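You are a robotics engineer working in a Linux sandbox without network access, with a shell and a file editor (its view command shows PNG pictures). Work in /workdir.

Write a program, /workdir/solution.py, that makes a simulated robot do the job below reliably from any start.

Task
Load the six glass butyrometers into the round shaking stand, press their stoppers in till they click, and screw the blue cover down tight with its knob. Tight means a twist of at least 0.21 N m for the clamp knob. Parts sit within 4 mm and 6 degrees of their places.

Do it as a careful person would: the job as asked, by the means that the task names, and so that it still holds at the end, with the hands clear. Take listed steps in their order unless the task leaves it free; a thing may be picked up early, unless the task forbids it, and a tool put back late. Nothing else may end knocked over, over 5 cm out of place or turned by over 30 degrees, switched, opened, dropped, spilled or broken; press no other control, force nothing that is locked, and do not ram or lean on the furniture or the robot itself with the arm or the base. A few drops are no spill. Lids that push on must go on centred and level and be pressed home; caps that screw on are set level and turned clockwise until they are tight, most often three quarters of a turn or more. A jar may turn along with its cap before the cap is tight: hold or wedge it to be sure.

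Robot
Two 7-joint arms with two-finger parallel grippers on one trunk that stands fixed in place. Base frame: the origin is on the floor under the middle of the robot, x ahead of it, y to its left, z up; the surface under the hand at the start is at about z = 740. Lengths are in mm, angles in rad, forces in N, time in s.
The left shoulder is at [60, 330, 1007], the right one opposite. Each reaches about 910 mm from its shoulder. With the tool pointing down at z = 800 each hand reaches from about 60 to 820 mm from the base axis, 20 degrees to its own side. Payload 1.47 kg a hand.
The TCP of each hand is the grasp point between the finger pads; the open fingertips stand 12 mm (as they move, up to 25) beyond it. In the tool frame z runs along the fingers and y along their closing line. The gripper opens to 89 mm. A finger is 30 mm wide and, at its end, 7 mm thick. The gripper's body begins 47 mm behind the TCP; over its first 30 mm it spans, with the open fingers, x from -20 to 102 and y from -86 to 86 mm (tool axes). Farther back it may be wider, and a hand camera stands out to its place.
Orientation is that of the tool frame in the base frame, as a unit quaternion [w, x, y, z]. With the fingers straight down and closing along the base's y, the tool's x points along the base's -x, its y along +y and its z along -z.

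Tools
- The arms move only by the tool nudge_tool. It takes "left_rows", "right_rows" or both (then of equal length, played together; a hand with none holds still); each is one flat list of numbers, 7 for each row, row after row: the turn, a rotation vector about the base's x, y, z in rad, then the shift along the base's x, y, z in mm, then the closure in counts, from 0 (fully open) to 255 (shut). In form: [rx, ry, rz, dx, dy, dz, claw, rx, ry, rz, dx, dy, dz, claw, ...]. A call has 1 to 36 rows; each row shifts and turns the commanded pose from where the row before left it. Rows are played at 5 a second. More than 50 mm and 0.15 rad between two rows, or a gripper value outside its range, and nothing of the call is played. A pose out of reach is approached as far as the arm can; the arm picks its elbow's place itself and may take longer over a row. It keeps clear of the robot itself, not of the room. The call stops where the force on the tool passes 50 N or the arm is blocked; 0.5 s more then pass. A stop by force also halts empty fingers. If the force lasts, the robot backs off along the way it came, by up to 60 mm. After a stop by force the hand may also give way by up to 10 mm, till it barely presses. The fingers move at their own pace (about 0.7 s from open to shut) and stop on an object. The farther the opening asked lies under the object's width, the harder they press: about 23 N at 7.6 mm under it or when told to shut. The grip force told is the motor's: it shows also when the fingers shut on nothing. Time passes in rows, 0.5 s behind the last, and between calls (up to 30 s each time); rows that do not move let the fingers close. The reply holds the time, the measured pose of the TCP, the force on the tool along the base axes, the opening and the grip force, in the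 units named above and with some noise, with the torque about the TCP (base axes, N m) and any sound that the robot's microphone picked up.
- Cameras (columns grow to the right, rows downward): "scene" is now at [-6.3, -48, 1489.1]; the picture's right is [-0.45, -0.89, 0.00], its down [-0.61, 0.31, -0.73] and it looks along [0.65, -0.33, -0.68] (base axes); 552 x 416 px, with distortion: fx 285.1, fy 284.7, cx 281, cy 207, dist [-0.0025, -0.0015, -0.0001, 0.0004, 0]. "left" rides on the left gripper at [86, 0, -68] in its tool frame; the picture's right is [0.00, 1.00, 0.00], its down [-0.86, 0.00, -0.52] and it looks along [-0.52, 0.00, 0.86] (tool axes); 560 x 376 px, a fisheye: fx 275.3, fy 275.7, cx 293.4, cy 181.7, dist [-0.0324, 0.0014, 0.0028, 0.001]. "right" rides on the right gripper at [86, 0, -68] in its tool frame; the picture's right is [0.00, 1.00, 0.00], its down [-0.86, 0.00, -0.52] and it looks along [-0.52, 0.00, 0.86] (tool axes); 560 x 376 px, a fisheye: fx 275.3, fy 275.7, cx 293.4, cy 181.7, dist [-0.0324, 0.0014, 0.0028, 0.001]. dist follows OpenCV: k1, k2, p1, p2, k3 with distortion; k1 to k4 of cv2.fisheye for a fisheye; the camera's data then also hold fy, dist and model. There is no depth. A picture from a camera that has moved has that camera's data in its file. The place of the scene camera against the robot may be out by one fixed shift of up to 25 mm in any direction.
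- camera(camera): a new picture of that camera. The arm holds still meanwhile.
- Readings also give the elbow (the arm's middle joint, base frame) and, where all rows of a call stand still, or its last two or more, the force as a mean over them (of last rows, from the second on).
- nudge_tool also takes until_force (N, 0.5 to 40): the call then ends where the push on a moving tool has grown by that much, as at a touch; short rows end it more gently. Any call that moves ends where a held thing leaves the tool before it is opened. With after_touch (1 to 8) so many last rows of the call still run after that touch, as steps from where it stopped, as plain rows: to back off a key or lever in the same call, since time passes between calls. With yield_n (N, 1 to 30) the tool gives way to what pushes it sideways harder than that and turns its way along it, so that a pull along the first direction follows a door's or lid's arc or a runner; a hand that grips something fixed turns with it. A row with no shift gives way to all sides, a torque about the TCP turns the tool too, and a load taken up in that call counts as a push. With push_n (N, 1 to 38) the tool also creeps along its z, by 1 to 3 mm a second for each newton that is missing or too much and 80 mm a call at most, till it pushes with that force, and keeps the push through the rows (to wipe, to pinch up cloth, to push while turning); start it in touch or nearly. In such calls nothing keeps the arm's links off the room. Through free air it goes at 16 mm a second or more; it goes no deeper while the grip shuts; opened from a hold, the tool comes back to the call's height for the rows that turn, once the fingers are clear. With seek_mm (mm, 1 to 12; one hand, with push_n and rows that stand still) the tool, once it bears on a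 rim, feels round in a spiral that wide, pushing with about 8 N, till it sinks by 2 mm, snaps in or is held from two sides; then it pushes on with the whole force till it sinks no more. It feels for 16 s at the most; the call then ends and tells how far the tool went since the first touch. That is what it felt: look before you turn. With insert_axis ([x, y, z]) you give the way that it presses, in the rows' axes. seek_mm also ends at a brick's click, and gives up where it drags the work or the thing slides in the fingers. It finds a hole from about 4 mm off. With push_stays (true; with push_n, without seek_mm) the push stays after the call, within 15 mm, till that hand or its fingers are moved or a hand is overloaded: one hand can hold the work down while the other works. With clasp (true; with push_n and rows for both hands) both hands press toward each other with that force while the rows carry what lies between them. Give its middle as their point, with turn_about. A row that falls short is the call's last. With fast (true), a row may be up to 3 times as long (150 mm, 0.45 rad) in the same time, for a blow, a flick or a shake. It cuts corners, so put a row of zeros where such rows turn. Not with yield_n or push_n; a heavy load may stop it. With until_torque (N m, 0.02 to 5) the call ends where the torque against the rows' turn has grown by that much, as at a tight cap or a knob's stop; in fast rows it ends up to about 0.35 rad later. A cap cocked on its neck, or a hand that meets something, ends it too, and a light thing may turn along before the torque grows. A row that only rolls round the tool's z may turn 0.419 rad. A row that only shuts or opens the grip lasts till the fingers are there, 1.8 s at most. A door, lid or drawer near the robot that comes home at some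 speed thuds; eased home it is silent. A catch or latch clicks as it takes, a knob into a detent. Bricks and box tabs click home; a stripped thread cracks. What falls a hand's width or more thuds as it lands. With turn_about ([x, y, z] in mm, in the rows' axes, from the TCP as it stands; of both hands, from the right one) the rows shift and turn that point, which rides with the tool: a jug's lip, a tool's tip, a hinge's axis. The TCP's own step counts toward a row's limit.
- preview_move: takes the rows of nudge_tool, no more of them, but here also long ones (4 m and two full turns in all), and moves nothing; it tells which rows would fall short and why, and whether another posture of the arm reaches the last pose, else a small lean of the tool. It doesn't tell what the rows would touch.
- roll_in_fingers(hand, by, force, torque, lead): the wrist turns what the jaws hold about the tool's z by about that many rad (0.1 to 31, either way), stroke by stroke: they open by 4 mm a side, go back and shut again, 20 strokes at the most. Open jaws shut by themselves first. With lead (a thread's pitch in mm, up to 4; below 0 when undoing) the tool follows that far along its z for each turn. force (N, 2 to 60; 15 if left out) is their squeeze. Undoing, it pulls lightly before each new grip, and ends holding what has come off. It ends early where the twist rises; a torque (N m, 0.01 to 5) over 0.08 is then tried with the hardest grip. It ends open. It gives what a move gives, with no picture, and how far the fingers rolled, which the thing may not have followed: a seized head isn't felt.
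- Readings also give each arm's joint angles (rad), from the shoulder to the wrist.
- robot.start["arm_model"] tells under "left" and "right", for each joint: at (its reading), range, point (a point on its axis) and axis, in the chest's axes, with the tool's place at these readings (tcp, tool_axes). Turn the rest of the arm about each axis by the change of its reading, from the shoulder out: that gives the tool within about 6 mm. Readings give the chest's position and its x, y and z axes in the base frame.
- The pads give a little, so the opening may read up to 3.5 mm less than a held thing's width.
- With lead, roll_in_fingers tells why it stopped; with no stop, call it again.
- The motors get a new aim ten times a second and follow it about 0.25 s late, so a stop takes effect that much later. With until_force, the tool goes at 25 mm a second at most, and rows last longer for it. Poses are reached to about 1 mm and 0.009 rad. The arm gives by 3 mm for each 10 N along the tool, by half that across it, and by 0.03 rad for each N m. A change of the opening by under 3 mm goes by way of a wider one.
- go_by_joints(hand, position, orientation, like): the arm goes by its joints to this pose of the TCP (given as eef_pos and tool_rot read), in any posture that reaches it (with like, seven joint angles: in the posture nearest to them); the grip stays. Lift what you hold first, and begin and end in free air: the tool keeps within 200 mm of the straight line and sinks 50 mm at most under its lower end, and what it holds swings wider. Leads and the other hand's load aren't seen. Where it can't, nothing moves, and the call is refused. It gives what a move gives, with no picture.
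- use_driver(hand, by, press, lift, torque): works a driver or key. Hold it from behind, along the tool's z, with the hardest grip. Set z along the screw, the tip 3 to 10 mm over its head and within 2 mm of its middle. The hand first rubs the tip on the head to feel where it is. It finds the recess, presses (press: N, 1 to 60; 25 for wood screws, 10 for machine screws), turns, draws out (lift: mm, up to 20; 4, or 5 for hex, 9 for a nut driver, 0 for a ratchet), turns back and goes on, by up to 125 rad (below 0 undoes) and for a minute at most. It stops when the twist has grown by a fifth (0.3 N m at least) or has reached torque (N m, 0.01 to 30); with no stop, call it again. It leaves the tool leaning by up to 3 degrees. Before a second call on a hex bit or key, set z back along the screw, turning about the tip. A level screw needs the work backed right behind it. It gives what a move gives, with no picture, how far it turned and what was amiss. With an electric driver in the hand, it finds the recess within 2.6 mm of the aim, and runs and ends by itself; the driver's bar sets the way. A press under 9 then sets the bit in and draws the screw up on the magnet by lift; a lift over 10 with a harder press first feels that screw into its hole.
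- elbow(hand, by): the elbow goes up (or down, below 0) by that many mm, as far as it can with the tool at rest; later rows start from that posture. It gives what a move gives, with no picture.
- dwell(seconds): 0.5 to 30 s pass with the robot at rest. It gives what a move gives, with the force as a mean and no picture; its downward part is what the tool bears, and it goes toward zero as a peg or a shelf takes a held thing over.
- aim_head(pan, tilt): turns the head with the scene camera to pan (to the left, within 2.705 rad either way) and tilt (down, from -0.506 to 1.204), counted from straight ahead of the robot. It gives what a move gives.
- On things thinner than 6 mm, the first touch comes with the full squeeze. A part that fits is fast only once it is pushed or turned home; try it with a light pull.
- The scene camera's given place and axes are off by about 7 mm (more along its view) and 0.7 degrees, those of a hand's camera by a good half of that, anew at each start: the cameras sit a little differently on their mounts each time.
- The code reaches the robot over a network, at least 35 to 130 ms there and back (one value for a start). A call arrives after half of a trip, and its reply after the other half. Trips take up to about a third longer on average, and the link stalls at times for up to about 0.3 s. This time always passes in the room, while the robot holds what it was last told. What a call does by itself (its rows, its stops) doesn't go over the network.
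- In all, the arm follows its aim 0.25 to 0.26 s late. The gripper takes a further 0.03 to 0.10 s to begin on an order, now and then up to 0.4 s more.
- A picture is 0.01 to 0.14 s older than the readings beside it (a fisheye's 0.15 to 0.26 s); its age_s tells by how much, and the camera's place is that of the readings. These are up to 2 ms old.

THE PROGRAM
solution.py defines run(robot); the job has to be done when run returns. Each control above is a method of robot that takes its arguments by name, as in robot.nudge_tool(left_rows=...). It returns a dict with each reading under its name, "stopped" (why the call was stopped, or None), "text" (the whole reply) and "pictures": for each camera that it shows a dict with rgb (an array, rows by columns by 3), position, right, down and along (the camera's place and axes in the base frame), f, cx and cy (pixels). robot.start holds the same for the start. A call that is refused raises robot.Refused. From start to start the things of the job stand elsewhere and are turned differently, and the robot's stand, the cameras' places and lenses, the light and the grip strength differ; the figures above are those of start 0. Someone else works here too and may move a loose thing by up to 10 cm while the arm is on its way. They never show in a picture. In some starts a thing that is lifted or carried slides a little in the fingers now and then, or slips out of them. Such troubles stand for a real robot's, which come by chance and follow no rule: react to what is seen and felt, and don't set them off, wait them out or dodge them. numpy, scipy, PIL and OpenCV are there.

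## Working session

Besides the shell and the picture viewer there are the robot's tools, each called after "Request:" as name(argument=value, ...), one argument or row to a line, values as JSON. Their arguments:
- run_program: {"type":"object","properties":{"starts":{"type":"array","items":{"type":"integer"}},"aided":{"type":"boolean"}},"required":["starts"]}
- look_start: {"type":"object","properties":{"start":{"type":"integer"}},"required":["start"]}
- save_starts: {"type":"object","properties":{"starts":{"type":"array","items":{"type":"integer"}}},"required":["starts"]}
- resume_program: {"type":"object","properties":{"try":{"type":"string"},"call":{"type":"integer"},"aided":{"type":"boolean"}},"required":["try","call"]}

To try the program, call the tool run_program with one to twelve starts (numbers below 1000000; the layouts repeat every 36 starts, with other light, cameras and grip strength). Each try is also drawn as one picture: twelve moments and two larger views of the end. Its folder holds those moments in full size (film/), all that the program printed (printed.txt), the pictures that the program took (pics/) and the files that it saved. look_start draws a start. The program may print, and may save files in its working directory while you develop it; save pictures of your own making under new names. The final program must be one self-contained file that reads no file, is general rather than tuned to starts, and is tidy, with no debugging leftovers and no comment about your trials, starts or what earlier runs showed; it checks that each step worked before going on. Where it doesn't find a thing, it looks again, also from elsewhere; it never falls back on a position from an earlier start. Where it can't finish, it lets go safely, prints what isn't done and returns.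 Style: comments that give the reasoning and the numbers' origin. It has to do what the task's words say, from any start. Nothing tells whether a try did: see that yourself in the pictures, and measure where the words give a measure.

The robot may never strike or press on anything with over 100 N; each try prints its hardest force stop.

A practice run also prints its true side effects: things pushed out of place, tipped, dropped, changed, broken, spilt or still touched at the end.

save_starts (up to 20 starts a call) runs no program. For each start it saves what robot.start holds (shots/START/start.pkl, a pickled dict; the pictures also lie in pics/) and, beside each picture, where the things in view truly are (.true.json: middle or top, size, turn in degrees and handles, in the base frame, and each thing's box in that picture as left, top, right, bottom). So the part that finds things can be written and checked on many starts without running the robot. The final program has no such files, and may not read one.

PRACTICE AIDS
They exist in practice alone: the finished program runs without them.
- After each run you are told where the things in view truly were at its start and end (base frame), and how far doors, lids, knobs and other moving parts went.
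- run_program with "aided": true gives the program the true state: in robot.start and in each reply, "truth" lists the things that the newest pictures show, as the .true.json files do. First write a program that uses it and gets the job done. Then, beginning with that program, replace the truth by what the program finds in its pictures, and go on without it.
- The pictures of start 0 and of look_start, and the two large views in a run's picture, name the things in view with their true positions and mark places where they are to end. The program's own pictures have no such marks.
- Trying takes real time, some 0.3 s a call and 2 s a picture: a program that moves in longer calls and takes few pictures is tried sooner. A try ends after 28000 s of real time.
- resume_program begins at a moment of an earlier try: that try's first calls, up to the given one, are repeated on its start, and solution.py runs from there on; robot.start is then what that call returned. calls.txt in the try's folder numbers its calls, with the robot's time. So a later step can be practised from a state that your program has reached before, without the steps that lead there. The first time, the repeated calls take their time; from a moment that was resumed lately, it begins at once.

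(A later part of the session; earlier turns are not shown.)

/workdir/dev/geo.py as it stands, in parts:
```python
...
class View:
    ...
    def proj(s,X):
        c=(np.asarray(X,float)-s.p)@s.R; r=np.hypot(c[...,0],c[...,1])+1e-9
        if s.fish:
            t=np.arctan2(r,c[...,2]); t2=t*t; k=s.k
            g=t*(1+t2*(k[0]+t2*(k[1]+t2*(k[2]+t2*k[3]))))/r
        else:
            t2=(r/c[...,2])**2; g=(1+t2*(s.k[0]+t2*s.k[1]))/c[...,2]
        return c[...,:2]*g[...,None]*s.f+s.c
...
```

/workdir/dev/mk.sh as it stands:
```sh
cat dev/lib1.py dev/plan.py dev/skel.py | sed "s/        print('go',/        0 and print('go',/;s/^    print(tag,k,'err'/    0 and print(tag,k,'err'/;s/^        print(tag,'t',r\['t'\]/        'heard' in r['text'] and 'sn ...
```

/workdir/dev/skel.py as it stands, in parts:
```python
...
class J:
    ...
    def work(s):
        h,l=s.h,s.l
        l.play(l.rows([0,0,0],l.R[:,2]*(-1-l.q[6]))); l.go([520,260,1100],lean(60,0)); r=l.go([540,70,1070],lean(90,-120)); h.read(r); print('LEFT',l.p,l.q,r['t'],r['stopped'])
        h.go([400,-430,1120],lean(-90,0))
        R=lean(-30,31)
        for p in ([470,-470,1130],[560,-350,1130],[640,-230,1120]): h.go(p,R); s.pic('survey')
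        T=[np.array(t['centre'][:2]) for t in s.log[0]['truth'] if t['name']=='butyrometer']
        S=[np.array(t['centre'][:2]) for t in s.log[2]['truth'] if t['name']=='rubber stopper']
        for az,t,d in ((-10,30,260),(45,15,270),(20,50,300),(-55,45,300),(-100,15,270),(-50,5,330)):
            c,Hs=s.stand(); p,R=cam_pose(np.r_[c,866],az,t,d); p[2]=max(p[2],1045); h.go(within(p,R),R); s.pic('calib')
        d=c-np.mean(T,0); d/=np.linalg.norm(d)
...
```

Request:
run_program(
  starts=[4,7,8,14,15,20],
  aided=true,
)

```text
start 4: the program ran to its end; ended at 6 s after 5 calls; force stops 0; side effects: none; picture: runs/015_start4/film.png
truly, at the start (base frame, mm): shaking stand middle [663.0, -368.0, 865.0], turned -120.0 degrees; butyrometer middle [502.0, -446.0, 841.0], turned -135.0 degrees; butyrometer middle [442.0, -506.0, 841.0], turned -135.0 degrees; butyrometer middle [555.0, -499.0, 841.0], turned -135.0 degrees; butyrometer middle [495.0, -559.0, 841.0], turned -135.0 degrees; butyrometer middle [608.0, -552.0, 841.0], turned -135.0 degrees; butyrometer middle [548.0, -612.0, 841.0], turned -135.0 degrees; stand cover middle [883.0, -273.0, 755.0], turned -129.0 degrees; rubber stopper middle [646.0, -172.0, 759.0], turned -135.0 degrees; rubber stopper middle [688.0, -130.0, 759.0], turned -135.0 degrees; rubber stopper middle [682.0, -209.0, 759.0], turned -135.0 degrees; rubber stopper middle [725.0, -166.0, 759.0], turned -135.0 degrees; rubber stopper middle [719.0, -246.0, 759.0], turned -135.0 degrees; rubber stopper middle [762.0, -203.0, 759.0], turned -135.0 degrees; clamp knob middle [758.0, -71.0, 751.0], turned -165.0 degrees
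truly, at the end (base frame, mm): shaking stand middle [663.0, -368.0, 865.0], turned -120.0 degrees; butyrometer middle [502.0, -446.0, 841.0], turned -135.0 degrees; butyrometer middle [442.0, -506.0, 841.0], turned -135.0 degrees; butyrometer middle [555.0, -499.0, 841.0], turned -135.0 degrees; butyrometer middle [495.0, -559.0, 841.0], turned -135.0 degrees; butyrometer middle [608.0, -552.0, 841.0], turned -135.0 degrees; butyrometer middle [548.0, -612.0, 841.0], turned -135.0 degrees; stand cover middle [883.0, -273.0, 755.0], turned -129.0 degrees; rubber stopper middle [646.0, -172.0, 759.0], turned -135.0 degrees; rubber stopper middle [688.0, -130.0, 759.0], turned -135.0 degrees; rubber stopper middle [682.0, -209.0, 759.0], turned -135.0 degrees; rubber stopper middle [725.0, -166.0, 759.0], turned -135.0 degrees; rubber stopper middle [719.0, -246.0, 759.0], turned -135.0 degrees; rubber stopper middle [762.0, -203.0, 759.0], turned -135.0 degrees; clamp knob middle [758.0, -71.0, 751.0], turned -165.0 degrees

start 7: the program ran to its end; ended at 7 s after 5 calls; force stops 0; side effects: none; picture: runs/015_start7/film.png
truly, at the start (base frame, mm): shaking stand middle [661.0, -418.0, 865.0], turned -109.0 degrees; butyrometer middle [502.0, -446.0, 841.0], turned -135.0 degrees; butyrometer middle [442.0, -506.0, 841.0], turned -135.0 degrees; butyrometer middle [555.0, -499.0, 841.0], turned -135.0 degrees; butyrometer middle [495.0, -559.0, 841.0], turned -135.0 degrees; butyrometer middle [608.0, -552.0, 841.0], turned -135.0 degrees; butyrometer middle [548.0, -612.0, 841.0], turned -135.0 degrees; stand cover middle [900.0, -317.0, 755.0], turned -133.0 degrees; rubber stopper middle [646.0, -172.0, 759.0], turned -135.0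 degrees; rubber stopper middle [688.0, -130.0, 759.0], turned -135.0 degrees; rubber stopper middle [682.0, -209.0, 759.0], turned -135.0 degrees; rubber stopper middle [725.0, -166.0, 759.0], turned -135.0 degrees; rubber stopper middle [719.0, -246.0, 759.0], turned -135.0 degrees; rubber stopper middle [762.0, -203.0, 759.0], turned -135.0 degrees; clamp knob middle [756.0, -100.0, 751.0], turned -169.0 degrees
truly, at the end (base frame, mm): shaking stand middle [661.0, -418.0, 865.0], turned -109.0 degrees; butyrometer middle [502.0, -446.0, 841.0], turned -135.0 degrees; butyrometer middle [442.0, -506.0, 841.0], turned -135.0 degrees; butyrometer middle [555.0, -499.0, 841.0], turned -135.0 degrees; butyrometer middle [495.0, -559.0, 841.0], turned -135.0 degrees; butyrometer middle [608.0, -552.0, 841.0], turned -135.0 degrees; butyrometer middle [548.0, -612.0, 841.0], turned -135.0 degrees; stand cover middle [900.0, -317.0, 755.0], turned -133.0 degrees; rubber stopper middle [646.0, -172.0, 759.0], turned -135.0 degrees; rubber stopper middle [688.0, -130.0, 759.0], turned -135.0 degrees; rubber stopper middle [682.0, -209.0, 759.0], turned -135.0 degrees; rubber stopper middle [725.0, -166.0, 759.0], turned -135.0 degrees; rubber stopper middle [719.0, -246.0, 759.0], turned -135.0 degrees; rubber stopper middle [762.0, -203.0, 759.0], turned -135.0 degrees; clamp knob middle [756.0, -100.0, 751.0], turned -169.0 degrees

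start 8: the program ran to its end; ended at 5 s after 5 calls; force stops 0; side effects: none; picture: runs/015_start8/film.png
truly, at the start (base frame, mm): shaking stand middle [681.0, -445.0, 865.0], turned -133.0 degrees; butyrometer middle [502.0, -446.0, 841.0], turned -135.0 degrees; butyrometer middle [442.0, -506.0, 841.0], turned -135.0 degrees; butyrometer middle [555.0, -499.0, 841.0], turned -135.0 degrees; butyrometer middle [495.0, -559.0, 841.0], turned -135.0 degrees; butyrometer middle [608.0, -552.0, 841.0], turned -135.0 degrees; butyrometer middle [548.0, -612.0, 841.0], turned -135.0 degrees; stand cover middle [866.0, -253.0, 755.0], turned -138.0 degrees; rubber stopper middle [646.0, -172.0, 759.0], turned -135.0 degrees; rubber stopper middle [688.0, -130.0, 759.0], turned -135.0 degrees; rubber stopper middle [682.0, -209.0, 759.0], turned -135.0 degrees; rubber stopper middle [725.0, -166.0, 759.0], turned -135.0 degrees; rubber stopper middle [719.0, -246.0, 759.0], turned -135.0 degrees; rubber stopper middle [762.0, -203.0, 759.0], turned -135.0 degrees; clamp knob middle [731.0, -71.0, 751.0], turned -139.0 degrees
truly, at the end (base frame, mm): shaking stand middle [681.0, -445.0, 865.0], turned -133.0 degrees; butyrometer middle [502.0, -446.0, 841.0], turned -135.0 degrees; butyrometer middle [442.0, -506.0, 841.0], turned -135.0 degrees; butyrometer middle [555.0, -499.0, 841.0], turned -135.0 degrees; butyrometer middle [495.0, -559.0, 841.0], turned -135.0 degrees; butyrometer middle [608.0, -552.0, 841.0], turned -135.0 degrees; butyrometer middle [548.0, -612.0, 841.0], turned -135.0 degrees; stand cover middle [866.0, -253.0, 755.0], turned -138.0 degrees; rubber stopper middle [646.0, -172.0, 759.0], turned -135.0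 degrees; rubber stopper middle [688.0, -130.0, 759.0], turned -135.0 degrees; rubber stopper middle [682.0, -209.0, 759.0], turned -135.0 degrees; rubber stopper middle [725.0, -166.0, 759.0], turned -135.0 degrees; rubber stopper middle [719.0, -246.0, 759.0], turned -135.0 degrees; rubber stopper middle [762.0, -203.0, 759.0], turned -135.0 degrees; clamp knob middle [731.0, -71.0, 751.0], turned -139.0 degrees

start 14: the program ran to its end; ended at 5 s after 5 calls; force stops 0; side effects: none; picture: runs/015_start14/film.png
truly, at the start (base frame, mm): shaking stand middle [711.0, -432.0, 865.0], turned -143.0 degrees; butyrometer middle [502.0, -445.0, 841.0], turned -135.0 degrees; butyrometer middle [442.0, -506.0, 841.0], turned -135.0 degrees; butyrometer middle [555.0, -499.0, 841.0], turned -135.0 degrees; butyrometer middle [495.0, -559.0, 841.0], turned -135.0 degrees; butyrometer middle [608.0, -552.0, 841.0], turned -135.0 degrees; butyrometer middle [548.0, -612.0, 841.0], turned -135.0 degrees; stand cover middle [861.0, -284.0, 755.0], turned -149.0 degrees; rubber stopper middle [646.0, -172.0, 759.0], turned -135.0 degrees; rubber stopper middle [688.0, -129.0, 759.0], turned -135.0 degrees; rubber stopper middle [682.0, -209.0, 759.0], turned -135.0 degrees; rubber stopper middle [725.0, -166.0, 759.0], turned -135.0 degrees; rubber stopper middle [719.0, -245.0, 759.0], turned -135.0 degrees; rubber stopper middle [762.0, -203.0, 759.0], turned -135.0 degrees; clamp knob middle [801.0, -99.0, 751.0], turned -136.0 degrees
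truly, at the end (base frame, mm): shaking stand middle [711.0, -432.0, 865.0], turned -143.0 degrees; butyrometer middle [502.0, -445.0, 841.0], turned -135.0 degrees; butyrometer middle [442.0, -506.0, 841.0], turned -135.0 degrees; butyrometer middle [555.0, -499.0, 841.0], turned -135.0 degrees; butyrometer middle [495.0, -559.0, 841.0], turned -135.0 degrees; butyrometer middle [608.0, -552.0, 841.0], turned -135.0 degrees; butyrometer middle [548.0, -612.0, 841.0], turned -135.0 degrees; stand cover middle [861.0, -284.0, 755.0], turned -149.0 degrees; rubber stopper middle [646.0, -172.0, 759.0], turned -135.0 degrees; rubber stopper middle [688.0, -129.0, 759.0], turned -135.0 degrees; rubber stopper middle [682.0, -209.0, 759.0], turned -135.0 degrees; rubber stopper middle [725.0, -166.0, 759.0], turned -135.0 degrees; rubber stopper middle [719.0, -245.0, 759.0], turned -135.0 degrees; rubber stopper middle [762.0, -203.0, 759.0], turned -135.0 degrees; clamp knob middle [801.0, -99.0, 751.0], turned -136.0 degrees

start 15: the program ran to its end; ended at 5 s after 5 calls; force stops 0; side effects: none; picture: runs/015_start15/film.png
truly, at the start (base frame, mm): shaking stand middle [655.0, -370.0, 865.0], turned -121.0 degrees; butyrometer middle [502.0, -446.0, 841.0], turned -135.0 degrees; butyrometer middle [442.0, -506.0, 841.0], turned -135.0 degrees; butyrometer middle [555.0, -499.0, 841.0], turned -135.0 degrees; butyrometer middle [495.0, -559.0, 841.0], turned -135.0 degrees; butyrometer middle [608.0, -552.0, 841.0], turned -135.0 degrees; butyrometer middle [548.0, -612.0, 841.0], turned -135.0 degrees; stand cover middle [862.0, -269.0, 755.0], turned -144.0 degrees; rubber stopper middle [646.0, -172.0, 759.0], turned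 -135.0 degrees; rubber stopper middle [688.0, -130.0, 759.0], turned -135.0 degrees; rubber stopper middle [682.0, -209.0, 759.0], turned -135.0 degrees; rubber stopper middle [725.0, -166.0, 759.0], turned -135.0 degrees; rubber stopper middle [719.0, -246.0, 759.0], turned -135.0 degrees; rubber stopper middle [762.0, -203.0, 759.0], turned -135.0 degrees; clamp knob middle [911.0, -149.0, 751.0], turned -157.0 degrees
truly, at the end (base frame, mm): shaking stand middle [655.0, -370.0, 865.0], turned -121.0 degrees; butyrometer middle [502.0, -446.0, 841.0], turned -135.0 degrees; butyrometer middle [442.0, -506.0, 841.0], turned -135.0 degrees; butyrometer middle [555.0, -499.0, 841.0], turned -135.0 degrees; butyrometer middle [495.0, -559.0, 841.0], turned -135.0 degrees; butyrometer middle [608.0, -552.0, 841.0], turned -135.0 degrees; butyrometer middle [548.0, -612.0, 841.0], turned -135.0 degrees; stand cover middle [862.0, -269.0, 755.0], turned -144.0 degrees; rubber stopper middle [646.0, -172.0, 759.0], turned -135.0 degrees; rubber stopper middle [688.0, -130.0, 759.0], turned -135.0 degrees; rubber stopper middle [682.0, -209.0, 759.0], turned -135.0 degrees; rubber stopper middle [725.0, -166.0, 759.0], turned -135.0 degrees; rubber stopper middle [719.0, -246.0, 759.0], turned -135.0 degrees; rubber stopper middle [762.0, -203.0, 759.0], turned -135.0 degrees; clamp knob middle [911.0, -149.0, 751.0], turned -157.0 degrees

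start 20: the program ran to its end; ended at 5 s after 5 calls; force stops 0; side effects: none; picture: runs/015_start20/film.png
truly, at the start (base frame, mm): shaking stand middle [718.0, -400.0, 865.0], turned -136.0 degrees; butyrometer middle [502.0, -446.0, 841.0], turned -135.0 degrees; butyrometer middle [442.0, -506.0, 841.0], turned -135.0 degrees; butyrometer middle [555.0, -499.0, 841.0], turned -135.0 degrees; butyrometer middle [495.0, -559.0, 841.0], turned -135.0 degrees; butyrometer middle [608.0, -552.0, 841.0], turned -135.0 degrees; butyrometer middle [548.0, -612.0, 841.0], turned -135.0 degrees; stand cover middle [864.0, -245.0, 755.0], turned -135.0 degrees; rubber stopper middle [646.0, -172.0, 759.0], turned -135.0 degrees; rubber stopper middle [688.0, -130.0, 759.0], turned -135.0 degrees; rubber stopper middle [682.0, -209.0, 759.0], turned -135.0 degrees; rubber stopper middle [725.0, -166.0, 759.0], turned -135.0 degrees; rubber stopper middle [719.0, -246.0, 759.0], turned -135.0 degrees; rubber stopper middle [762.0, -203.0, 759.0], turned -135.0 degrees; clamp knob middle [780.0, -102.0, 751.0], turned -112.0 degrees
truly, at the end (base frame, mm): shaking stand middle [718.0, -400.0, 865.0], turned -136.0 degrees; butyrometer middle [502.0, -446.0, 841.0], turned -135.0 degrees; butyrometer middle [442.0, -506.0, 841.0], turned -135.0 degrees; butyrometer middle [555.0, -499.0, 841.0], turned -135.0 degrees; butyrometer middle [495.0, -559.0, 841.0], turned -135.0 degrees; butyrometer middle [608.0, -552.0, 841.0], turned -135.0 degrees; butyrometer middle [548.0, -612.0, 841.0], turned -135.0 degrees; stand cover middle [864.0, -245.0, 755.0], turned -135.0 degrees; rubber stopper middle [646.0, -172.0, 759.0], turned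 -135.0 degrees; rubber stopper middle [688.0, -130.0, 759.0], turned -135.0 degrees; rubber stopper middle [682.0, -209.0, 759.0], turned -135.0 degrees; rubber stopper middle [725.0, -166.0, 759.0], turned -135.0 degrees; rubber stopper middle [719.0, -246.0, 759.0], turned -135.0 degrees; rubber stopper middle [762.0, -203.0, 759.0], turned -135.0 degrees; clamp knob middle [780.0, -102.0, 751.0], turned -112.0 degrees
```

```bash
cd /workdir; grep -E "^left|Error|line" runs/015_start4/out.txt | cut -c1-300;  grep -E "^left_(eef|joint)|left hand|left joints" runs/015_start7/out.txt runs/015_start8/out.txt | cut -c1-300; cat runs/015_start4/calls.txt
```

```text
left_eef_pos: [447.2, 428.6, 1051.1]
left_tool_rot: [0.001, -0.621, 0.784, 0.001]
left_force: [-0.3, -0.4, 0.6]
left_torque: [0.02, -0.02, 0.02]
left_grip_width: 88.6
left_grip_force: 0.1
left_joint angles: [-2.712, -1.808, 0.456, 1.902, 1.424, 2.691, 3.063]
left_elbow: [339.2, 230.2, 983.1]
left hand out of reach, approached as far as the arm can: row 1 (row 1: joint 7 at its end (1 is at the shoulder); short by 10.0 mm and 0.14 rad)
left joints allow a turn about the tool's z of: [6.283, 0.0]
  File "solution.py", line 241, in run
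  File "solution.py", line 160, in work
  File "solution.py", line 35, in go
    print(r['text']); raise RuntimeError('move failed')
RuntimeError: move failed
runs/015_start7/out.txt:left_eef_pos: [462.6, -4.2, 1050.0]
runs/015_start7/out.txt:left_joint angles: [-0.059, 1.511, 2.328, 1.494, -1.553, 2.33, -3.06]
runs/015_start7/out.txt:left hand out of reach, approached as far as the arm can: row 1 (row 1: joint 7 at its end (1 is at the shoulder); short by 36.0 mm and 0.105 rad)
runs/015_start7/out.txt:left joints allow a turn about the tool's z of: [0.0, -6.109]
runs/015_start8/out.txt:left_eef_pos: [448.1, 429.4, 1069.7]
runs/015_start8/out.txt:left_joint angles: [-2.726, -1.749, 0.445, 1.845, 1.407, 2.695, 3.058]
runs/015_start8/out.txt:left hand out of reach, approached as far as the arm can: row 1 (row 1: joint 7 at its end (1 is at the shoulder); short by 9.0 mm and 0.14 rad)
runs/015_start8/out.txt:left joints allow a turn about the tool's z of: [6.283, 0.0]
1 3.5 s nudge_tool
2 4.3 s nudge_tool
3 5.4 s dwell
4 5.5 s camera
5 5.6 s camera
```

```bash
cd /workdir; sed -i "s/l.R\[:,2\]\*(-1-l.q\[6\])/np.array(s.r.start['arm_model']['left']['axis'][6])*(-1-l.q[6])/" dev/skel.py; sh dev/mk.sh; python - <<'EOF'
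import pickle
d=pickle.load(open('shots/4/start.pkl','rb')); print(d['arm_model']['left']['axis'][6],d['arm_model']['right']['axis'][6])
EOF
```

```text
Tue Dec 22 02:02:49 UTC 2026
[0.0001, 0.0, 1.0] [0.0001, -0.0001, -1.0]
```

Request:
run_program(
  starts=[7,14,15,20],
  aided=true,
)

```text
start 7: the program ran to its end; ended at 715 s after 466 calls; force stops 0; side effects: none; picture: runs/016_start7/film.png
truly, at the start (base frame, mm): shaking stand middle [661.0, -418.0, 865.0], turned -109.0 degrees; butyrometer middle [502.0, -446.0, 841.0], turned -135.0 degrees; butyrometer middle [442.0, -506.0, 841.0], turned -135.0 degrees; butyrometer middle [555.0, -499.0, 841.0], turned -135.0 degrees; butyrometer middle [495.0, -559.0, 841.0], turned -135.0 degrees; butyrometer middle [608.0, -552.0, 841.0], turned -135.0 degrees; butyrometer middle [548.0, -612.0, 841.0], turned -135.0 degrees; stand cover middle [900.0, -317.0, 755.0], turned -133.0 degrees; rubber stopper middle [646.0, -172.0, 759.0], turned -135.0 degrees; rubber stopper middle [688.0, -130.0, 759.0], turned -135.0 degrees; rubber stopper middle [682.0, -209.0, 759.0], turned -135.0 degrees; rubber stopper middle [725.0, -166.0, 759.0], turned -135.0 degrees; rubber stopper middle [719.0, -246.0, 759.0], turned -135.0 degrees; rubber stopper middle [762.0, -203.0, 759.0], turned -135.0 degrees; clamp knob middle [756.0, -100.0, 751.0], turned -169.0 degrees
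truly, at the end (base frame, mm): shaking stand middle [661.0, -418.0, 865.0], turned -109.0 degrees; butyrometer middle [678.0, -369.0, 841.0], turned -135.0 degrees; stand cover middle [662.0, -418.0, 960.0], turned -109.0 degrees; rubber stopper middle [712.0, -408.0, 937.0], turned -145.0 degrees; rubber stopper middle [678.0, -369.0, 937.0], turned -175.0 degrees; rubber stopper middle [695.0, -457.0, 937.0], turned -145.0 degrees; rubber stopper middle [626.0, -378.0, 937.0], turned -145.0 degrees; rubber stopper middle [645.0, -468.0, 937.0], turned -115.0 degrees; rubber stopper middle [610.0, -428.0, 937.0], turned -175.0 degrees; clamp knob middle [661.0, -418.0, 987.0], turned -149.0 degrees; leaflet middle [965.0, -545.0, 873.0], turned -133.0 degrees

start 14: the program ran to its end; ended at 721 s after 479 calls; force stops 0; side effects: none; picture: runs/016_start14/film.png
truly, at the start (base frame, mm): shaking stand middle [711.0, -432.0, 865.0], turned -143.0 degrees; butyrometer middle [502.0, -445.0, 841.0], turned -135.0 degrees; butyrometer middle [442.0, -506.0, 841.0], turned -135.0 degrees; butyrometer middle [555.0, -499.0, 841.0], turned -135.0 degrees; butyrometer middle [495.0, -559.0, 841.0], turned -135.0 degrees; butyrometer middle [608.0, -552.0, 841.0], turned -135.0 degrees; butyrometer middle [548.0, -612.0, 841.0], turned -135.0 degrees; stand cover middle [861.0, -284.0, 755.0], turned -149.0 degrees; rubber stopper middle [646.0, -172.0, 759.0], turned -135.0 degrees; rubber stopper middle [688.0, -129.0, 759.0], turned -135.0 degrees; rubber stopper middle [682.0, -209.0, 759.0], turned -135.0 degrees; rubber stopper middle [725.0, -166.0, 759.0], turned -135.0 degrees; rubber stopper middle [719.0, -245.0, 759.0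], turned -135.0 degrees; rubber stopper middle [762.0, -203.0, 759.0], turned -135.0 degrees; clamp knob middle [801.0, -99.0, 751.0], turned -136.0 degrees
truly, at the end (base frame, mm): shaking stand middle [711.0, -432.0, 865.0], turned -143.0 degrees; butyrometer middle [706.0, -380.0, 841.0], turned -138.0 degrees; butyrometer middle [669.0, -463.0, 841.0], turned -135.0 degrees; butyrometer middle [759.0, -453.0, 841.0], turned -133.0 degrees; butyrometer middle [664.0, -411.0, 841.0], turned -135.0 degrees; butyrometer middle [754.0, -401.0, 841.0], turned -135.0 degrees; butyrometer middle [717.0, -483.0, 841.0], turned -135.0 degrees; stand cover middle [712.0, -432.0, 960.0], turned -143.0 degrees; rubber stopper middle [754.0, -401.0, 937.0], turned -124.0 degrees; rubber stopper middle [759.0, -453.0, 937.0], turned -144.0 degrees; rubber stopper middle [706.0, -380.0, 937.0], turned -145.0 degrees; rubber stopper middle [717.0, -483.0, 937.0], turned -165.0 degrees; rubber stopper middle [664.0, -411.0, 937.0], turned -125.0 degrees; rubber stopper middle [669.0, -463.0, 937.0], turned -144.0 degrees; clamp knob middle [711.0, -432.0, 987.0], turned -132.0 degrees; leaflet middle [996.0, -486.0, 873.0], turned -145.0 degrees

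start 15: the program ran to its end; ended at 656 s after 431 calls; force stops 0; side effects: none; picture: runs/016_start15/film.png
truly, at the start (base frame, mm): shaking stand middle [655.0, -370.0, 865.0], turned -121.0 degrees; butyrometer middle [502.0, -446.0, 841.0], turned -135.0 degrees; butyrometer middle [442.0, -506.0, 841.0], turned -135.0 degrees; butyrometer middle [555.0, -499.0, 841.0], turned -135.0 degrees; butyrometer middle [495.0, -559.0, 841.0], turned -135.0 degrees; butyrometer middle [608.0, -552.0, 841.0], turned -135.0 degrees; butyrometer middle [548.0, -612.0, 841.0], turned -135.0 degrees; stand cover middle [862.0, -269.0, 755.0], turned -144.0 degrees; rubber stopper middle [646.0, -172.0, 759.0], turned -135.0 degrees; rubber stopper middle [688.0, -130.0, 759.0], turned -135.0 degrees; rubber stopper middle [682.0, -209.0, 759.0], turned -135.0 degrees; rubber stopper middle [725.0, -166.0, 759.0], turned -135.0 degrees; rubber stopper middle [719.0, -246.0, 759.0], turned -135.0 degrees; rubber stopper middle [762.0, -203.0, 759.0], turned -135.0 degrees; clamp knob middle [911.0, -149.0, 751.0], turned -157.0 degrees
truly, at the end (base frame, mm): shaking stand middle [655.0, -370.0, 865.0], turned -121.0 degrees; butyrometer middle [707.0, -370.0, 841.0], turned -135.0 degrees; butyrometer middle [602.0, -369.0, 841.0], turned -135.0 degrees; butyrometer middle [682.0, -325.0, 841.0], turned -135.0 degrees; butyrometer middle [681.0, -415.0, 841.0], turned -135.0 degrees; butyrometer middle [631.0, -324.0, 841.0], turned -135.0 degrees; butyrometer middle [629.0, -415.0, 841.0], turned -142.0 degrees; stand cover middle [656.0, -370.0, 960.0], turned -121.0 degrees; rubber stopper middle [682.0, -325.0, 937.0], turned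 175.0 degrees; rubber stopper middle [707.0, -370.0, 937.0], turned -125.0 degrees; rubber stopper middle [631.0, -324.0, 937.0], turned -125.0 degrees; rubber stopper middle [681.0, -415.0, 937.0], turned -155.0 degrees; rubber stopper middle [602.0, -369.0, 937.0], turned -155.0 degrees; rubber stopper middle [629.0, -415.0, 937.0], turned -124.0 degrees; clamp knob middle [655.0, -370.0, 987.0], turned -150.0 degrees; leaflet middle [936.0, -534.0, 873.0], turned -138.0 degrees

start 20: the program ran to its end; ended at 718 s after 465 calls; force stops 0; side effects: none; picture: runs/016_start20/film.png
truly, at the start (base frame, mm): shaking stand middle [718.0, -400.0, 865.0], turned -136.0 degrees; butyrometer middle [502.0, -446.0, 841.0], turned -135.0 degrees; butyrometer middle [442.0, -506.0, 841.0], turned -135.0 degrees; butyrometer middle [555.0, -499.0, 841.0], turned -135.0 degrees; butyrometer middle [495.0, -559.0, 841.0], turned -135.0 degrees; butyrometer middle [608.0, -552.0, 841.0], turned -135.0 degrees; butyrometer middle [548.0, -612.0, 841.0], turned -135.0 degrees; stand cover middle [864.0, -245.0, 755.0], turned -135.0 degrees; rubber stopper middle [646.0, -172.0, 759.0], turned -135.0 degrees; rubber stopper middle [688.0, -130.0, 759.0], turned -135.0 degrees; rubber stopper middle [682.0, -209.0, 759.0], turned -135.0 degrees; rubber stopper middle [725.0, -166.0, 759.0], turned -135.0 degrees; rubber stopper middle [719.0, -246.0, 759.0], turned -135.0 degrees; rubber stopper middle [762.0, -203.0, 759.0], turned -135.0 degrees; clamp knob middle [780.0, -102.0, 751.0], turned -112.0 degrees
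truly, at the end (base frame, mm): shaking stand middle [719.0, -399.0, 865.0], turned -137.0 degrees; butyrometer middle [707.0, -349.0, 841.0], turned -135.0 degrees; butyrometer middle [681.0, -436.0, 841.0], turned -135.0 degrees; butyrometer middle [769.0, -413.0, 841.0], turned -135.0 degrees; butyrometer middle [669.0, -384.0, 841.0], turned -135.0 degrees; butyrometer middle [756.0, -364.0, 841.0], turned -134.0 degrees; butyrometer middle [731.0, -450.0, 841.0], turned -135.0 degrees; stand cover middle [719.0, -400.0, 960.0], turned -136.0 degrees; rubber stopper middle [756.0, -364.0, 937.0], turned -115.0 degrees; rubber stopper middle [769.0, -413.0, 937.0], turned -145.0 degrees; rubber stopper middle [707.0, -349.0, 937.0], turned -145.0 degrees; rubber stopper middle [731.0, -450.0, 937.0], turned -164.0 degrees; rubber stopper middle [669.0, -384.0, 937.0], turned -165.0 degrees; clamp knob middle [719.0, -399.0, 987.0], turned -102.0 degrees; leaflet middle [892.0, -518.0, 873.0], turned -134.0 degrees
```

```bash
cd /workdir; for s in 7 14 15 20; do echo == $s; grep -E "MOVED|SLID|LOST|TIPPED|SEEK|heard|^TOP|^roll|COVER|KNOB|LEFT|^q |Error" runs/016_start$s/out.txt | cut -c1-170 | sed 's/\([0-9]\.[0-9]\)[0-9]*/\1/g' | paste -sd'|'; grep -E "HELD.*(cover|knob)" runs/016_start$s/out.txt | sed 's/  HELD //;s/stand cover/C/;s/clamp knob/K/;s/ t [0-9.]* .*//' | tr -s ' ' | paste -sd'|'; done
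```

```text
== 7
LEFT [ 540.6   70.5 1070.9] [0.0, 0.4, -0.0, 2.0, 1.9, 2.0, 0.6] 12.0 None|COVER -35 55 17.4 89.6 30.9|q [-0.9, -1.0, 1.0, 2.0, 0.9, 0.7, -0.0] [-49.8, -110.0, 1177.5]|TOP [  -0.    -0.2 1003.7] [-1.5 -0.6 -1.2]|TOP [  0.2   0.2 975.5] [-0.3 -0.2  0.7]|KNOB -15 15 41.7 183.3 151.0|TOP [   0.3   -0.1 1006. ] [ 1.  -0.9  0.5]|roll 621.5 [ 661.3 -418.4 1012.4] fingers rolled: 19.3 | strokes: 7|roll 685.1 [ 661.6 -417.8 1009.5] fingers rolled: 15.7 | strokes: 6|roll 711.0 [ 661.2 -417.5 1009. ] fingers rolled: 2.3 | strokes: 3 | stopped: the twist at the wrist rose to the torque asked for
grip C [ 7. -5. -21.] tilt 0 yaw -133.0 w 31.5|lift C [ 6. -5. -21.] tilt 0 yaw -133.0 w 31.5|look C [ 9. -0. -21.] tilt 0 yaw -98.0 w 31.5|over C [ 8. -1. -21.] tilt 0 yaw -109.0 w 31.5|grip K [ 1. -1. -21.] tilt 0 yaw -169.0 w 31.7|lift K [ 1. -0. -22.] tilt 0 yaw -169.0 w 31.7|grip K [ 0. -0. -21.] tilt 0 yaw -134.0 w 31.7|lift K [ -0. 0. -21.] tilt 0 yaw -134.0 w 31.7|over K [ 0. 1. -22.] tilt 0 yaw -134.0 w 31.7
== 14
LEFT [ 538.8   69.2 1071.3] [-0.7, 0.7, 0.9, 2.0, 1.5, 1.5, 0.5] 13.2 None|LOST butyrometer|SLID [-0.1  0.4 -2.2]|COVER -20 45 48.2 55.9 53.3|q [-0.9, -0.9, 1.0, 1.9, 0.7, 0.9, 0.0] [-23.3, -129.1, 1209.4]|TOP [  0.4   1.  975.2] [-1.1 -0.3  1.2]|KNOB 0 25 40.9 190.9 164.0|TOP [   0.4    0.9 1006.1] [ 2.1  2.  -0.1]|roll 629.8 [ 711.3 -431.5 1011.3] fingers rolled: 19.1 | strokes: 7|roll 690.9 [ 712.1 -432.  1009.4] fingers rolled: 15.7 | strokes: 6|roll 716.5 [ 711.4 -431.7 1008.6] fingers rolled: 2.3 | strokes: 3 | stopped: the twist at the wrist rose to the torque asked for
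grip C [ 6. -2. -23.] tilt 0 yaw -149.0 w 31.7|lift C [ 6. -2. -23.] tilt 0 yaw -149.0 w 31.7|look C [ 6. 0. -23.] tilt 0 yaw -129.0 w 31.7|over C [ 6. -1. -23.] tilt 0 yaw -143.0 w 31.7|grip K [ 1. 0. -22.] tilt 0 yaw -136.0 w 31.8|lift K [ 1. -0. -23.] tilt 0 yaw -136.0 w 31.8|grip K [ -0. -0. -19.] tilt 0 yaw -116.0 w 32.1|lift K [ -0. 1. -20.] tilt 0 yaw -116.0 w 32.1|over K [ 0. 0. -20.] tilt 0 yaw -116.0 w 32.1
== 15
LEFT [ 540.2   70.4 1069.2] [-0.8, 0.7, 0.9, 2.0, 1.5, 1.4, 0.5] 12.4 None|LOST butyrometer|COVER -40 55 31.6 75.4 45.7|q [-0.8, -0.9, 1.0, 2.0, 0.6, 0.6, 0.0] [-54.2, -146.1, 1208.2]|TOP [  0.7  -0.  975.6] [-0.8 -0.4  0.8]|KNOB 0 60 14.7 126.1 22.4|TOP [   0.3   -0.2 1006. ] [ 0.   0.2 -0.2]|roll 564.2 [ 655.6 -370.4 1010.7] fingers rolled: 19.3 | strokes: 7|roll 627.1 [ 654.9 -370.2 1008.3] fingers rolled: 15.7 | strokes: 6|roll 652.6 [ 655.5 -369.4 1007.5] fingers rolled: 2.3 | strokes: 3 | stopped: the twist at the wrist rose to the torque asked for
grip C [ 7. -6. -22.] tilt 0 yaw -144.0 w 30.8|lift C [ 7. -6. -21.] tilt 0 yaw -144.0 w 30.8|look C [ 8. -0. -22.] tilt 0 yaw -104.0 w 30.8|over C [ 8. -2. -21.] tilt 0 yaw -121.0 w 30.8|grip K [ 10. 0. -18.] tilt 0 yaw -157.0 w 31.7|lift K [ 10. 0. -19.] tilt 0 yaw -157.0 w 31.7|grip K [ -0. -0. -19.] tilt 0 yaw -137.0 w 31.6|lift K [ -0. 0. -20.] tilt 0 yaw -137.0 w 31.6|over K [ 0. 0. -20.] tilt 0 yaw -137.0 w 31.6
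== 20
LEFT [ 539.7   69.7 1070. ] [-0.8, 0.7, 0.9, 2.0, 1.5, 1.4, 0.5] 12.4 None|LOST rubber stopper|COVER -20 45 38.6 58.9 57.5|q [-1.0, -1.0, 1.0, 1.8, 0.9, 1.0, -0.0] [-14.8, -103.3, 1181.8]|TOP [  -1.     0.3 1003.1] [ 1.1  2.7 -2.7]|TOP [ -0.8   0.2 975.3] [-0.2  0.9  0.1]|KNOB -10 20 39.9 156.8 147.3|SLID [ 0.2 -0.3  -2.4]|TOP [   0.5    0.1 1006. ] [-4.2  1.7  0.7]|roll 626.2 [ 718.9 -399.4 1015.4] fingers rolled: 19.0 | strokes: 7|roll 688.5 [ 718.9 -399.4 1011.9] fingers rolled: 15.8 | strokes: 6|roll 714.6 [ 718.  -400.3 1011.5] fingers rolled: 2.3 | strokes: 3 | stopped: the twist at the wrist rose to the torque asked for
grip C [ 6. -2. -24.] tilt 0 yaw -134.0 w 29.5|lift C [ 6. -2. -24.] tilt 0 yaw -134.0 w 29.5|look C [ 7. -0. -24.] tilt 0 yaw -114.0 w 29.5|over C [ 6. -3. -24.] tilt 0 yaw -136.0 w 29.5|grip K [ 2. -0. -23.] tilt 0 yaw -112.0 w 31.0|lift K [ 1. -0. -23.] tilt 0 yaw -112.0 w 31.0|grip K [ -1. 0. -21.] tilt 0 yaw -84.0 w 31.2|lift K [ -1. -0. -22.] tilt 0 yaw -84.0 w 31.2|over K [ -1. -0. -24.] tilt 1 yaw -85.0 w 31.3
```

View /workdir/runs/016_start20/film.png

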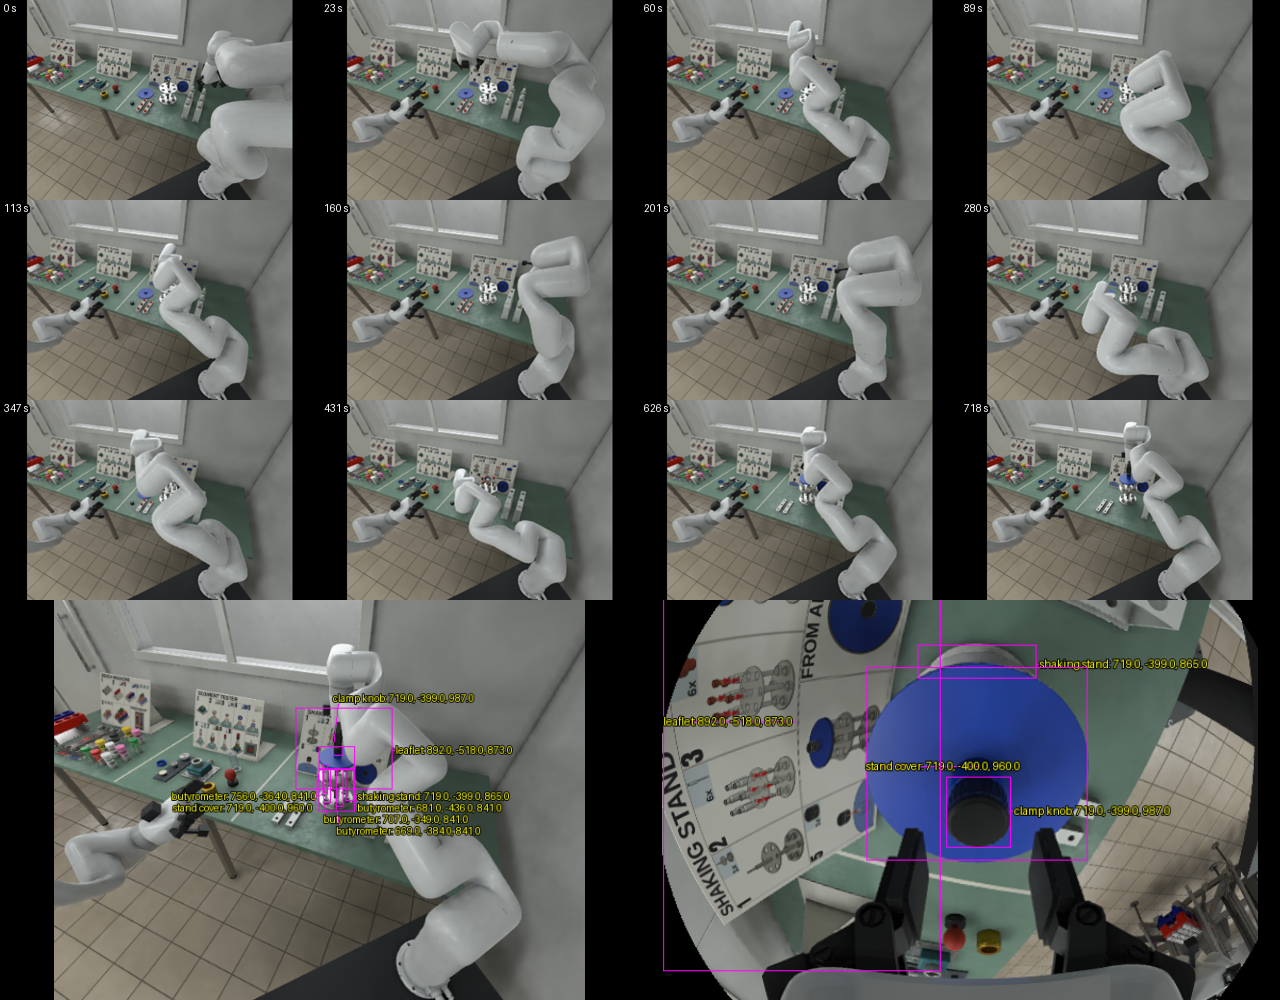

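```bash
cd /workdir; for s in 14 15 20; do echo == $s; grep -E -B3 -A3 "LOST" runs/016_start$s/out.txt | cut -c1-260; done; grep -B3 -A2 SLID runs/016_start14/out.txt | cut -c1-200; grep -B3 -A3 "stopper.*tilt [3-9]" runs/013_start1/printed.txt | head -3 | cut -c1-100
cat > dev/logs.py <<'EOF'
import pickle,cv2,numpy as np,glob
def load(run):
    L=pickle.load(open(f'/workdir/runs/{run}/log.pkl','rb'))
    for e in L:
        if e['pic']['rgb'].ndim<3: e['pic']['rgb']=cv2.imdecode(e['pic']['rgb'],1)
    return L
RUNS=['013_start1','013_start2','013_start3','016_start7','016_start14','016_start15','016_start20']
def sheet(ims,cols,out,k=1,labels=None):
    ims=[cv2.resize(np.ascontiguousarray(i),None,fx=k,fy=k,interpolation=cv2.INTER_CUBIC if k>1 else cv2.INTER_AREA) for i in ims]
    H=max(i.shape[0] for i in ims); W=max(i.shape[1] for i in ims); S=np.zeros(((len(ims)+cols-1)//cols*H,cols*W,3),np.uint8)
    for i,im in enumerate(ims):
        if im.ndim==2: im=np.dstack([im]*3)
        im=np.ascontiguousarray(im[:,:,::-1])
        if labels: cv2.putText(im,str(labels[i]),(3,12),0,.42,(0,255,255),1)
        S[i//cols*H:i//cols*H+im.shape[0],i%cols*W:i%cols*W+im.shape[1]]=im
    cv2.imwrite('/workdir/v/'+out,S)
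EOF
cd dev; python - <<'EOF'
from logs import *
L=load('016_start14'); print([e['tag'] for e in L]); print({k:v for k,v in L[0]['pic'].items() if k!='rgb'})
idx=[0,1,2,3,4,5,6,7,8,9,10,11]
sheet([L[i]['pic']['rgb'] for i in idx],3,'a.png',1,[L[i]['tag'] for i in idx])
EOF
```

```text
== 14
TUBE 2 -30 15 54 14
  HELD grip butyrometer [   1.    0. -102.] tilt 0 yaw -135.0 w 17.1 t 126.0 
  HELD lift butyrometer [   1.   -2. -127.] tilt 0 yaw -139.0 w 0.0 t 127.5 
LOST butyrometer
  HELD grip butyrometer [  -0.   -0. -102.] tilt 0 yaw -139.0 w 17.1 t 139.2 
  HELD lift butyrometer [  -0.   -0. -102.] tilt 0 yaw -139.0 w 16.7 t 140.8 
  HELD up butyrometer [  -0.   -0. -102.] tilt 0 yaw -139.0 w 16.7 t 143.5 
== 15
TUBE 5 0 10 99 13
  HELD grip butyrometer [   1.    0. -102.] tilt 0 yaw -135.0 w 18.0 t 217.9 
  HELD lift butyrometer [   1.   -1. -127.] tilt 0 yaw -142.0 w 0.2 t 219.5 
LOST butyrometer
  HELD grip butyrometer [   0.    0. -101.] tilt 0 yaw -142.0 w 17.8 t 229.7 
  HELD lift butyrometer [  -1.    0. -101.] tilt 0 yaw -142.0 w 17.8 t 231.2 
  HELD up butyrometer [  -0.    1. -100.] tilt 0 yaw -142.0 w 17.8 t 233.8 
== 20
STOPPER 5 -20 10
  HELD grip rubber stopper [ -0.  -1. -28.] tilt 5 yaw -134.0 w 20.0 t 432.4 
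  HELD lift rubber stopper [ -1.  -1. -55.] tilt 0 yaw -125.0 w 0.0 t 434.4 stopped in row 5 (right hand): the held thing left the tool; the commanded pose 
LOST rubber stopper
  HELD grip rubber stopper [ -0.   0. -27.] tilt 0 yaw -126.0 w 19.9 t 446.9 
  HELD lift rubber stopper [  0.   0. -28.] tilt 0 yaw -126.0 w 19.9 t 448.5 
  HELD over rubber stopper [  0.   0. -27.] tilt 0 yaw -136.0 w 19.9 t 455.0 
  HELD grip rubber stopper [  0.   0. -29.] tilt 1 yaw -134.0 w 19.5 t 292.7 
  HELD lift rubber stopper [  0.   0. -29.] tilt 1 yaw -134.0 w 19.5 t 294.3 
  HELD over rubber stopper [  0.  -0. -32.] tilt 0 yaw -124.0 w 19.5 t 303.0 
SLID [-0.13002973  0.44171815 -2.20209495]
top [ -0.9  -0.1 950. ] True
STOPPER 1 -20 20
by t 360.6 p [ 612.1 -401.   964.4] F [-0.3 -0.5  0.6] T [0.   0.   0.02] w 19.4 25.3 heard: snap | 
top [  0.6  -0.5 949.8] True
STOPPER 5 0 10
['survey', 'survey', 'survey', 'calib', 'calib', 'calib', 'calib', 'calib', 'calib', 'hover butyrometer', 'held tube', 'over hole', 'loaded', 'hover butyrometer', 'held tube', 'over hole', 'loaded', 'hover butyrometer', 'lost', 'hover butyrometer', 'held tube', 'over hole', 'loaded', 'hover butyrometer', 'held tube', 'over hole', 'loaded', 'hover butyrometer', 'held tube', 'over hole', 'loaded', 'hover butyrometer', 'held tube', 'over hole', 'loaded', 'hover rubber stopper', 'over neck', 'hover rubber stopper', 'over neck', 'hover rubber stopper', 'over neck', 'hover rubber stopper', 'over neck', 'hover rubber stopper', 'over neck', 'hover rubber stopper', 'over neck', 'stoppered', 'hover stand cover', 'held cover', 'held cover high', 'underside', 'over stud', 'cover on', 'hover clamp knob', 'held knob', 'hover clamp knob', 'held knob', 'knob over', 'rolled', 'rolled', 'rolled', 'end']
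{'position': array([ 505.3, -492.7, 1231.4]), 'right': array([-0.5043, -0.8635,  0.0037]), 'down': array([-0.8635,  0.5043,  0.0041]), 'along': array([-0.0054, -0.0011, -1.    ]), 'f': 275.3, 'cx': 293.4, 'cy': 181.7, 'fy': 275.7, 'dist': array([-0.0324,  0.0014,  0.0028,  0.001 ]), 'model': 'fisheye', 'age_s': 0.258}
```

View /workdir/v/a.png

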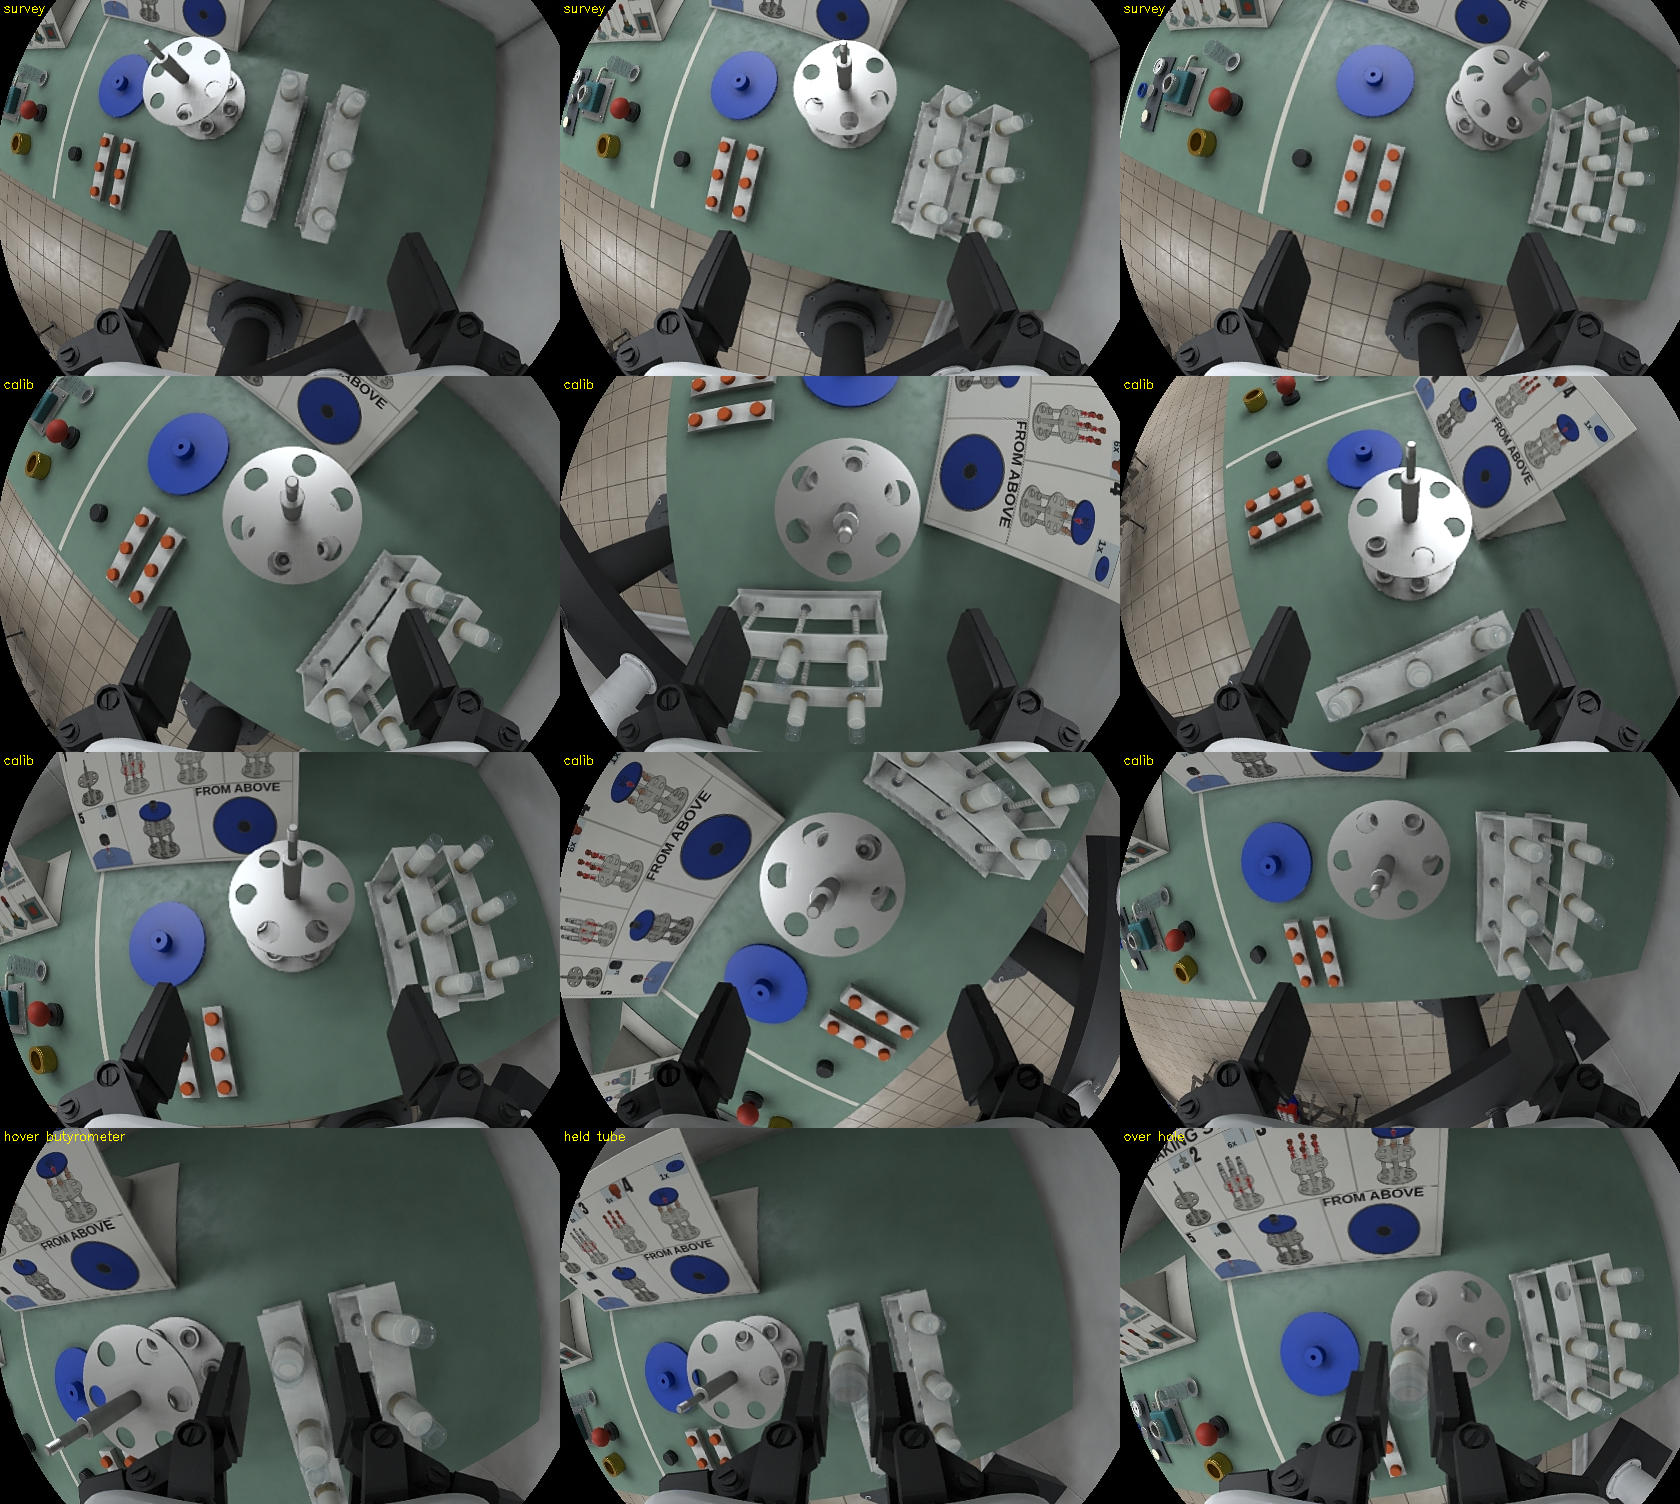

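```bash
cd /workdir/dev; python - <<'EOF'
from logs import *
from geo import *
ims=[];lab=[]
for run in ['013_start1','013_start2','013_start3','016_start7','016_start20']:
    L=load(run)
    for tag in ('hover butyrometer','held tube','over hole'):
        e=[e for e in L if e['tag']==tag][1]; ims.append(e['pic']['rgb'][190:300,245:335]); lab.append(run[4:]+tag[:6])
    e=L[8]; v=View(e['pic']); u=v.proj([555,-499,890]).astype(int); ims.append(e['pic']['rgb'][u[1]-55:u[1]+55,u[0]-45:u[0]+45]); lab.append('calib')
    e=[e for e in L if e['tag']=='loaded'][1]; ims.append(e['pic']['rgb'][190:300,245:335]); lab.append('loaded')
sheet(ims,5,'a.png',3.3,lab)
EOF
```

```text
(no output)
```

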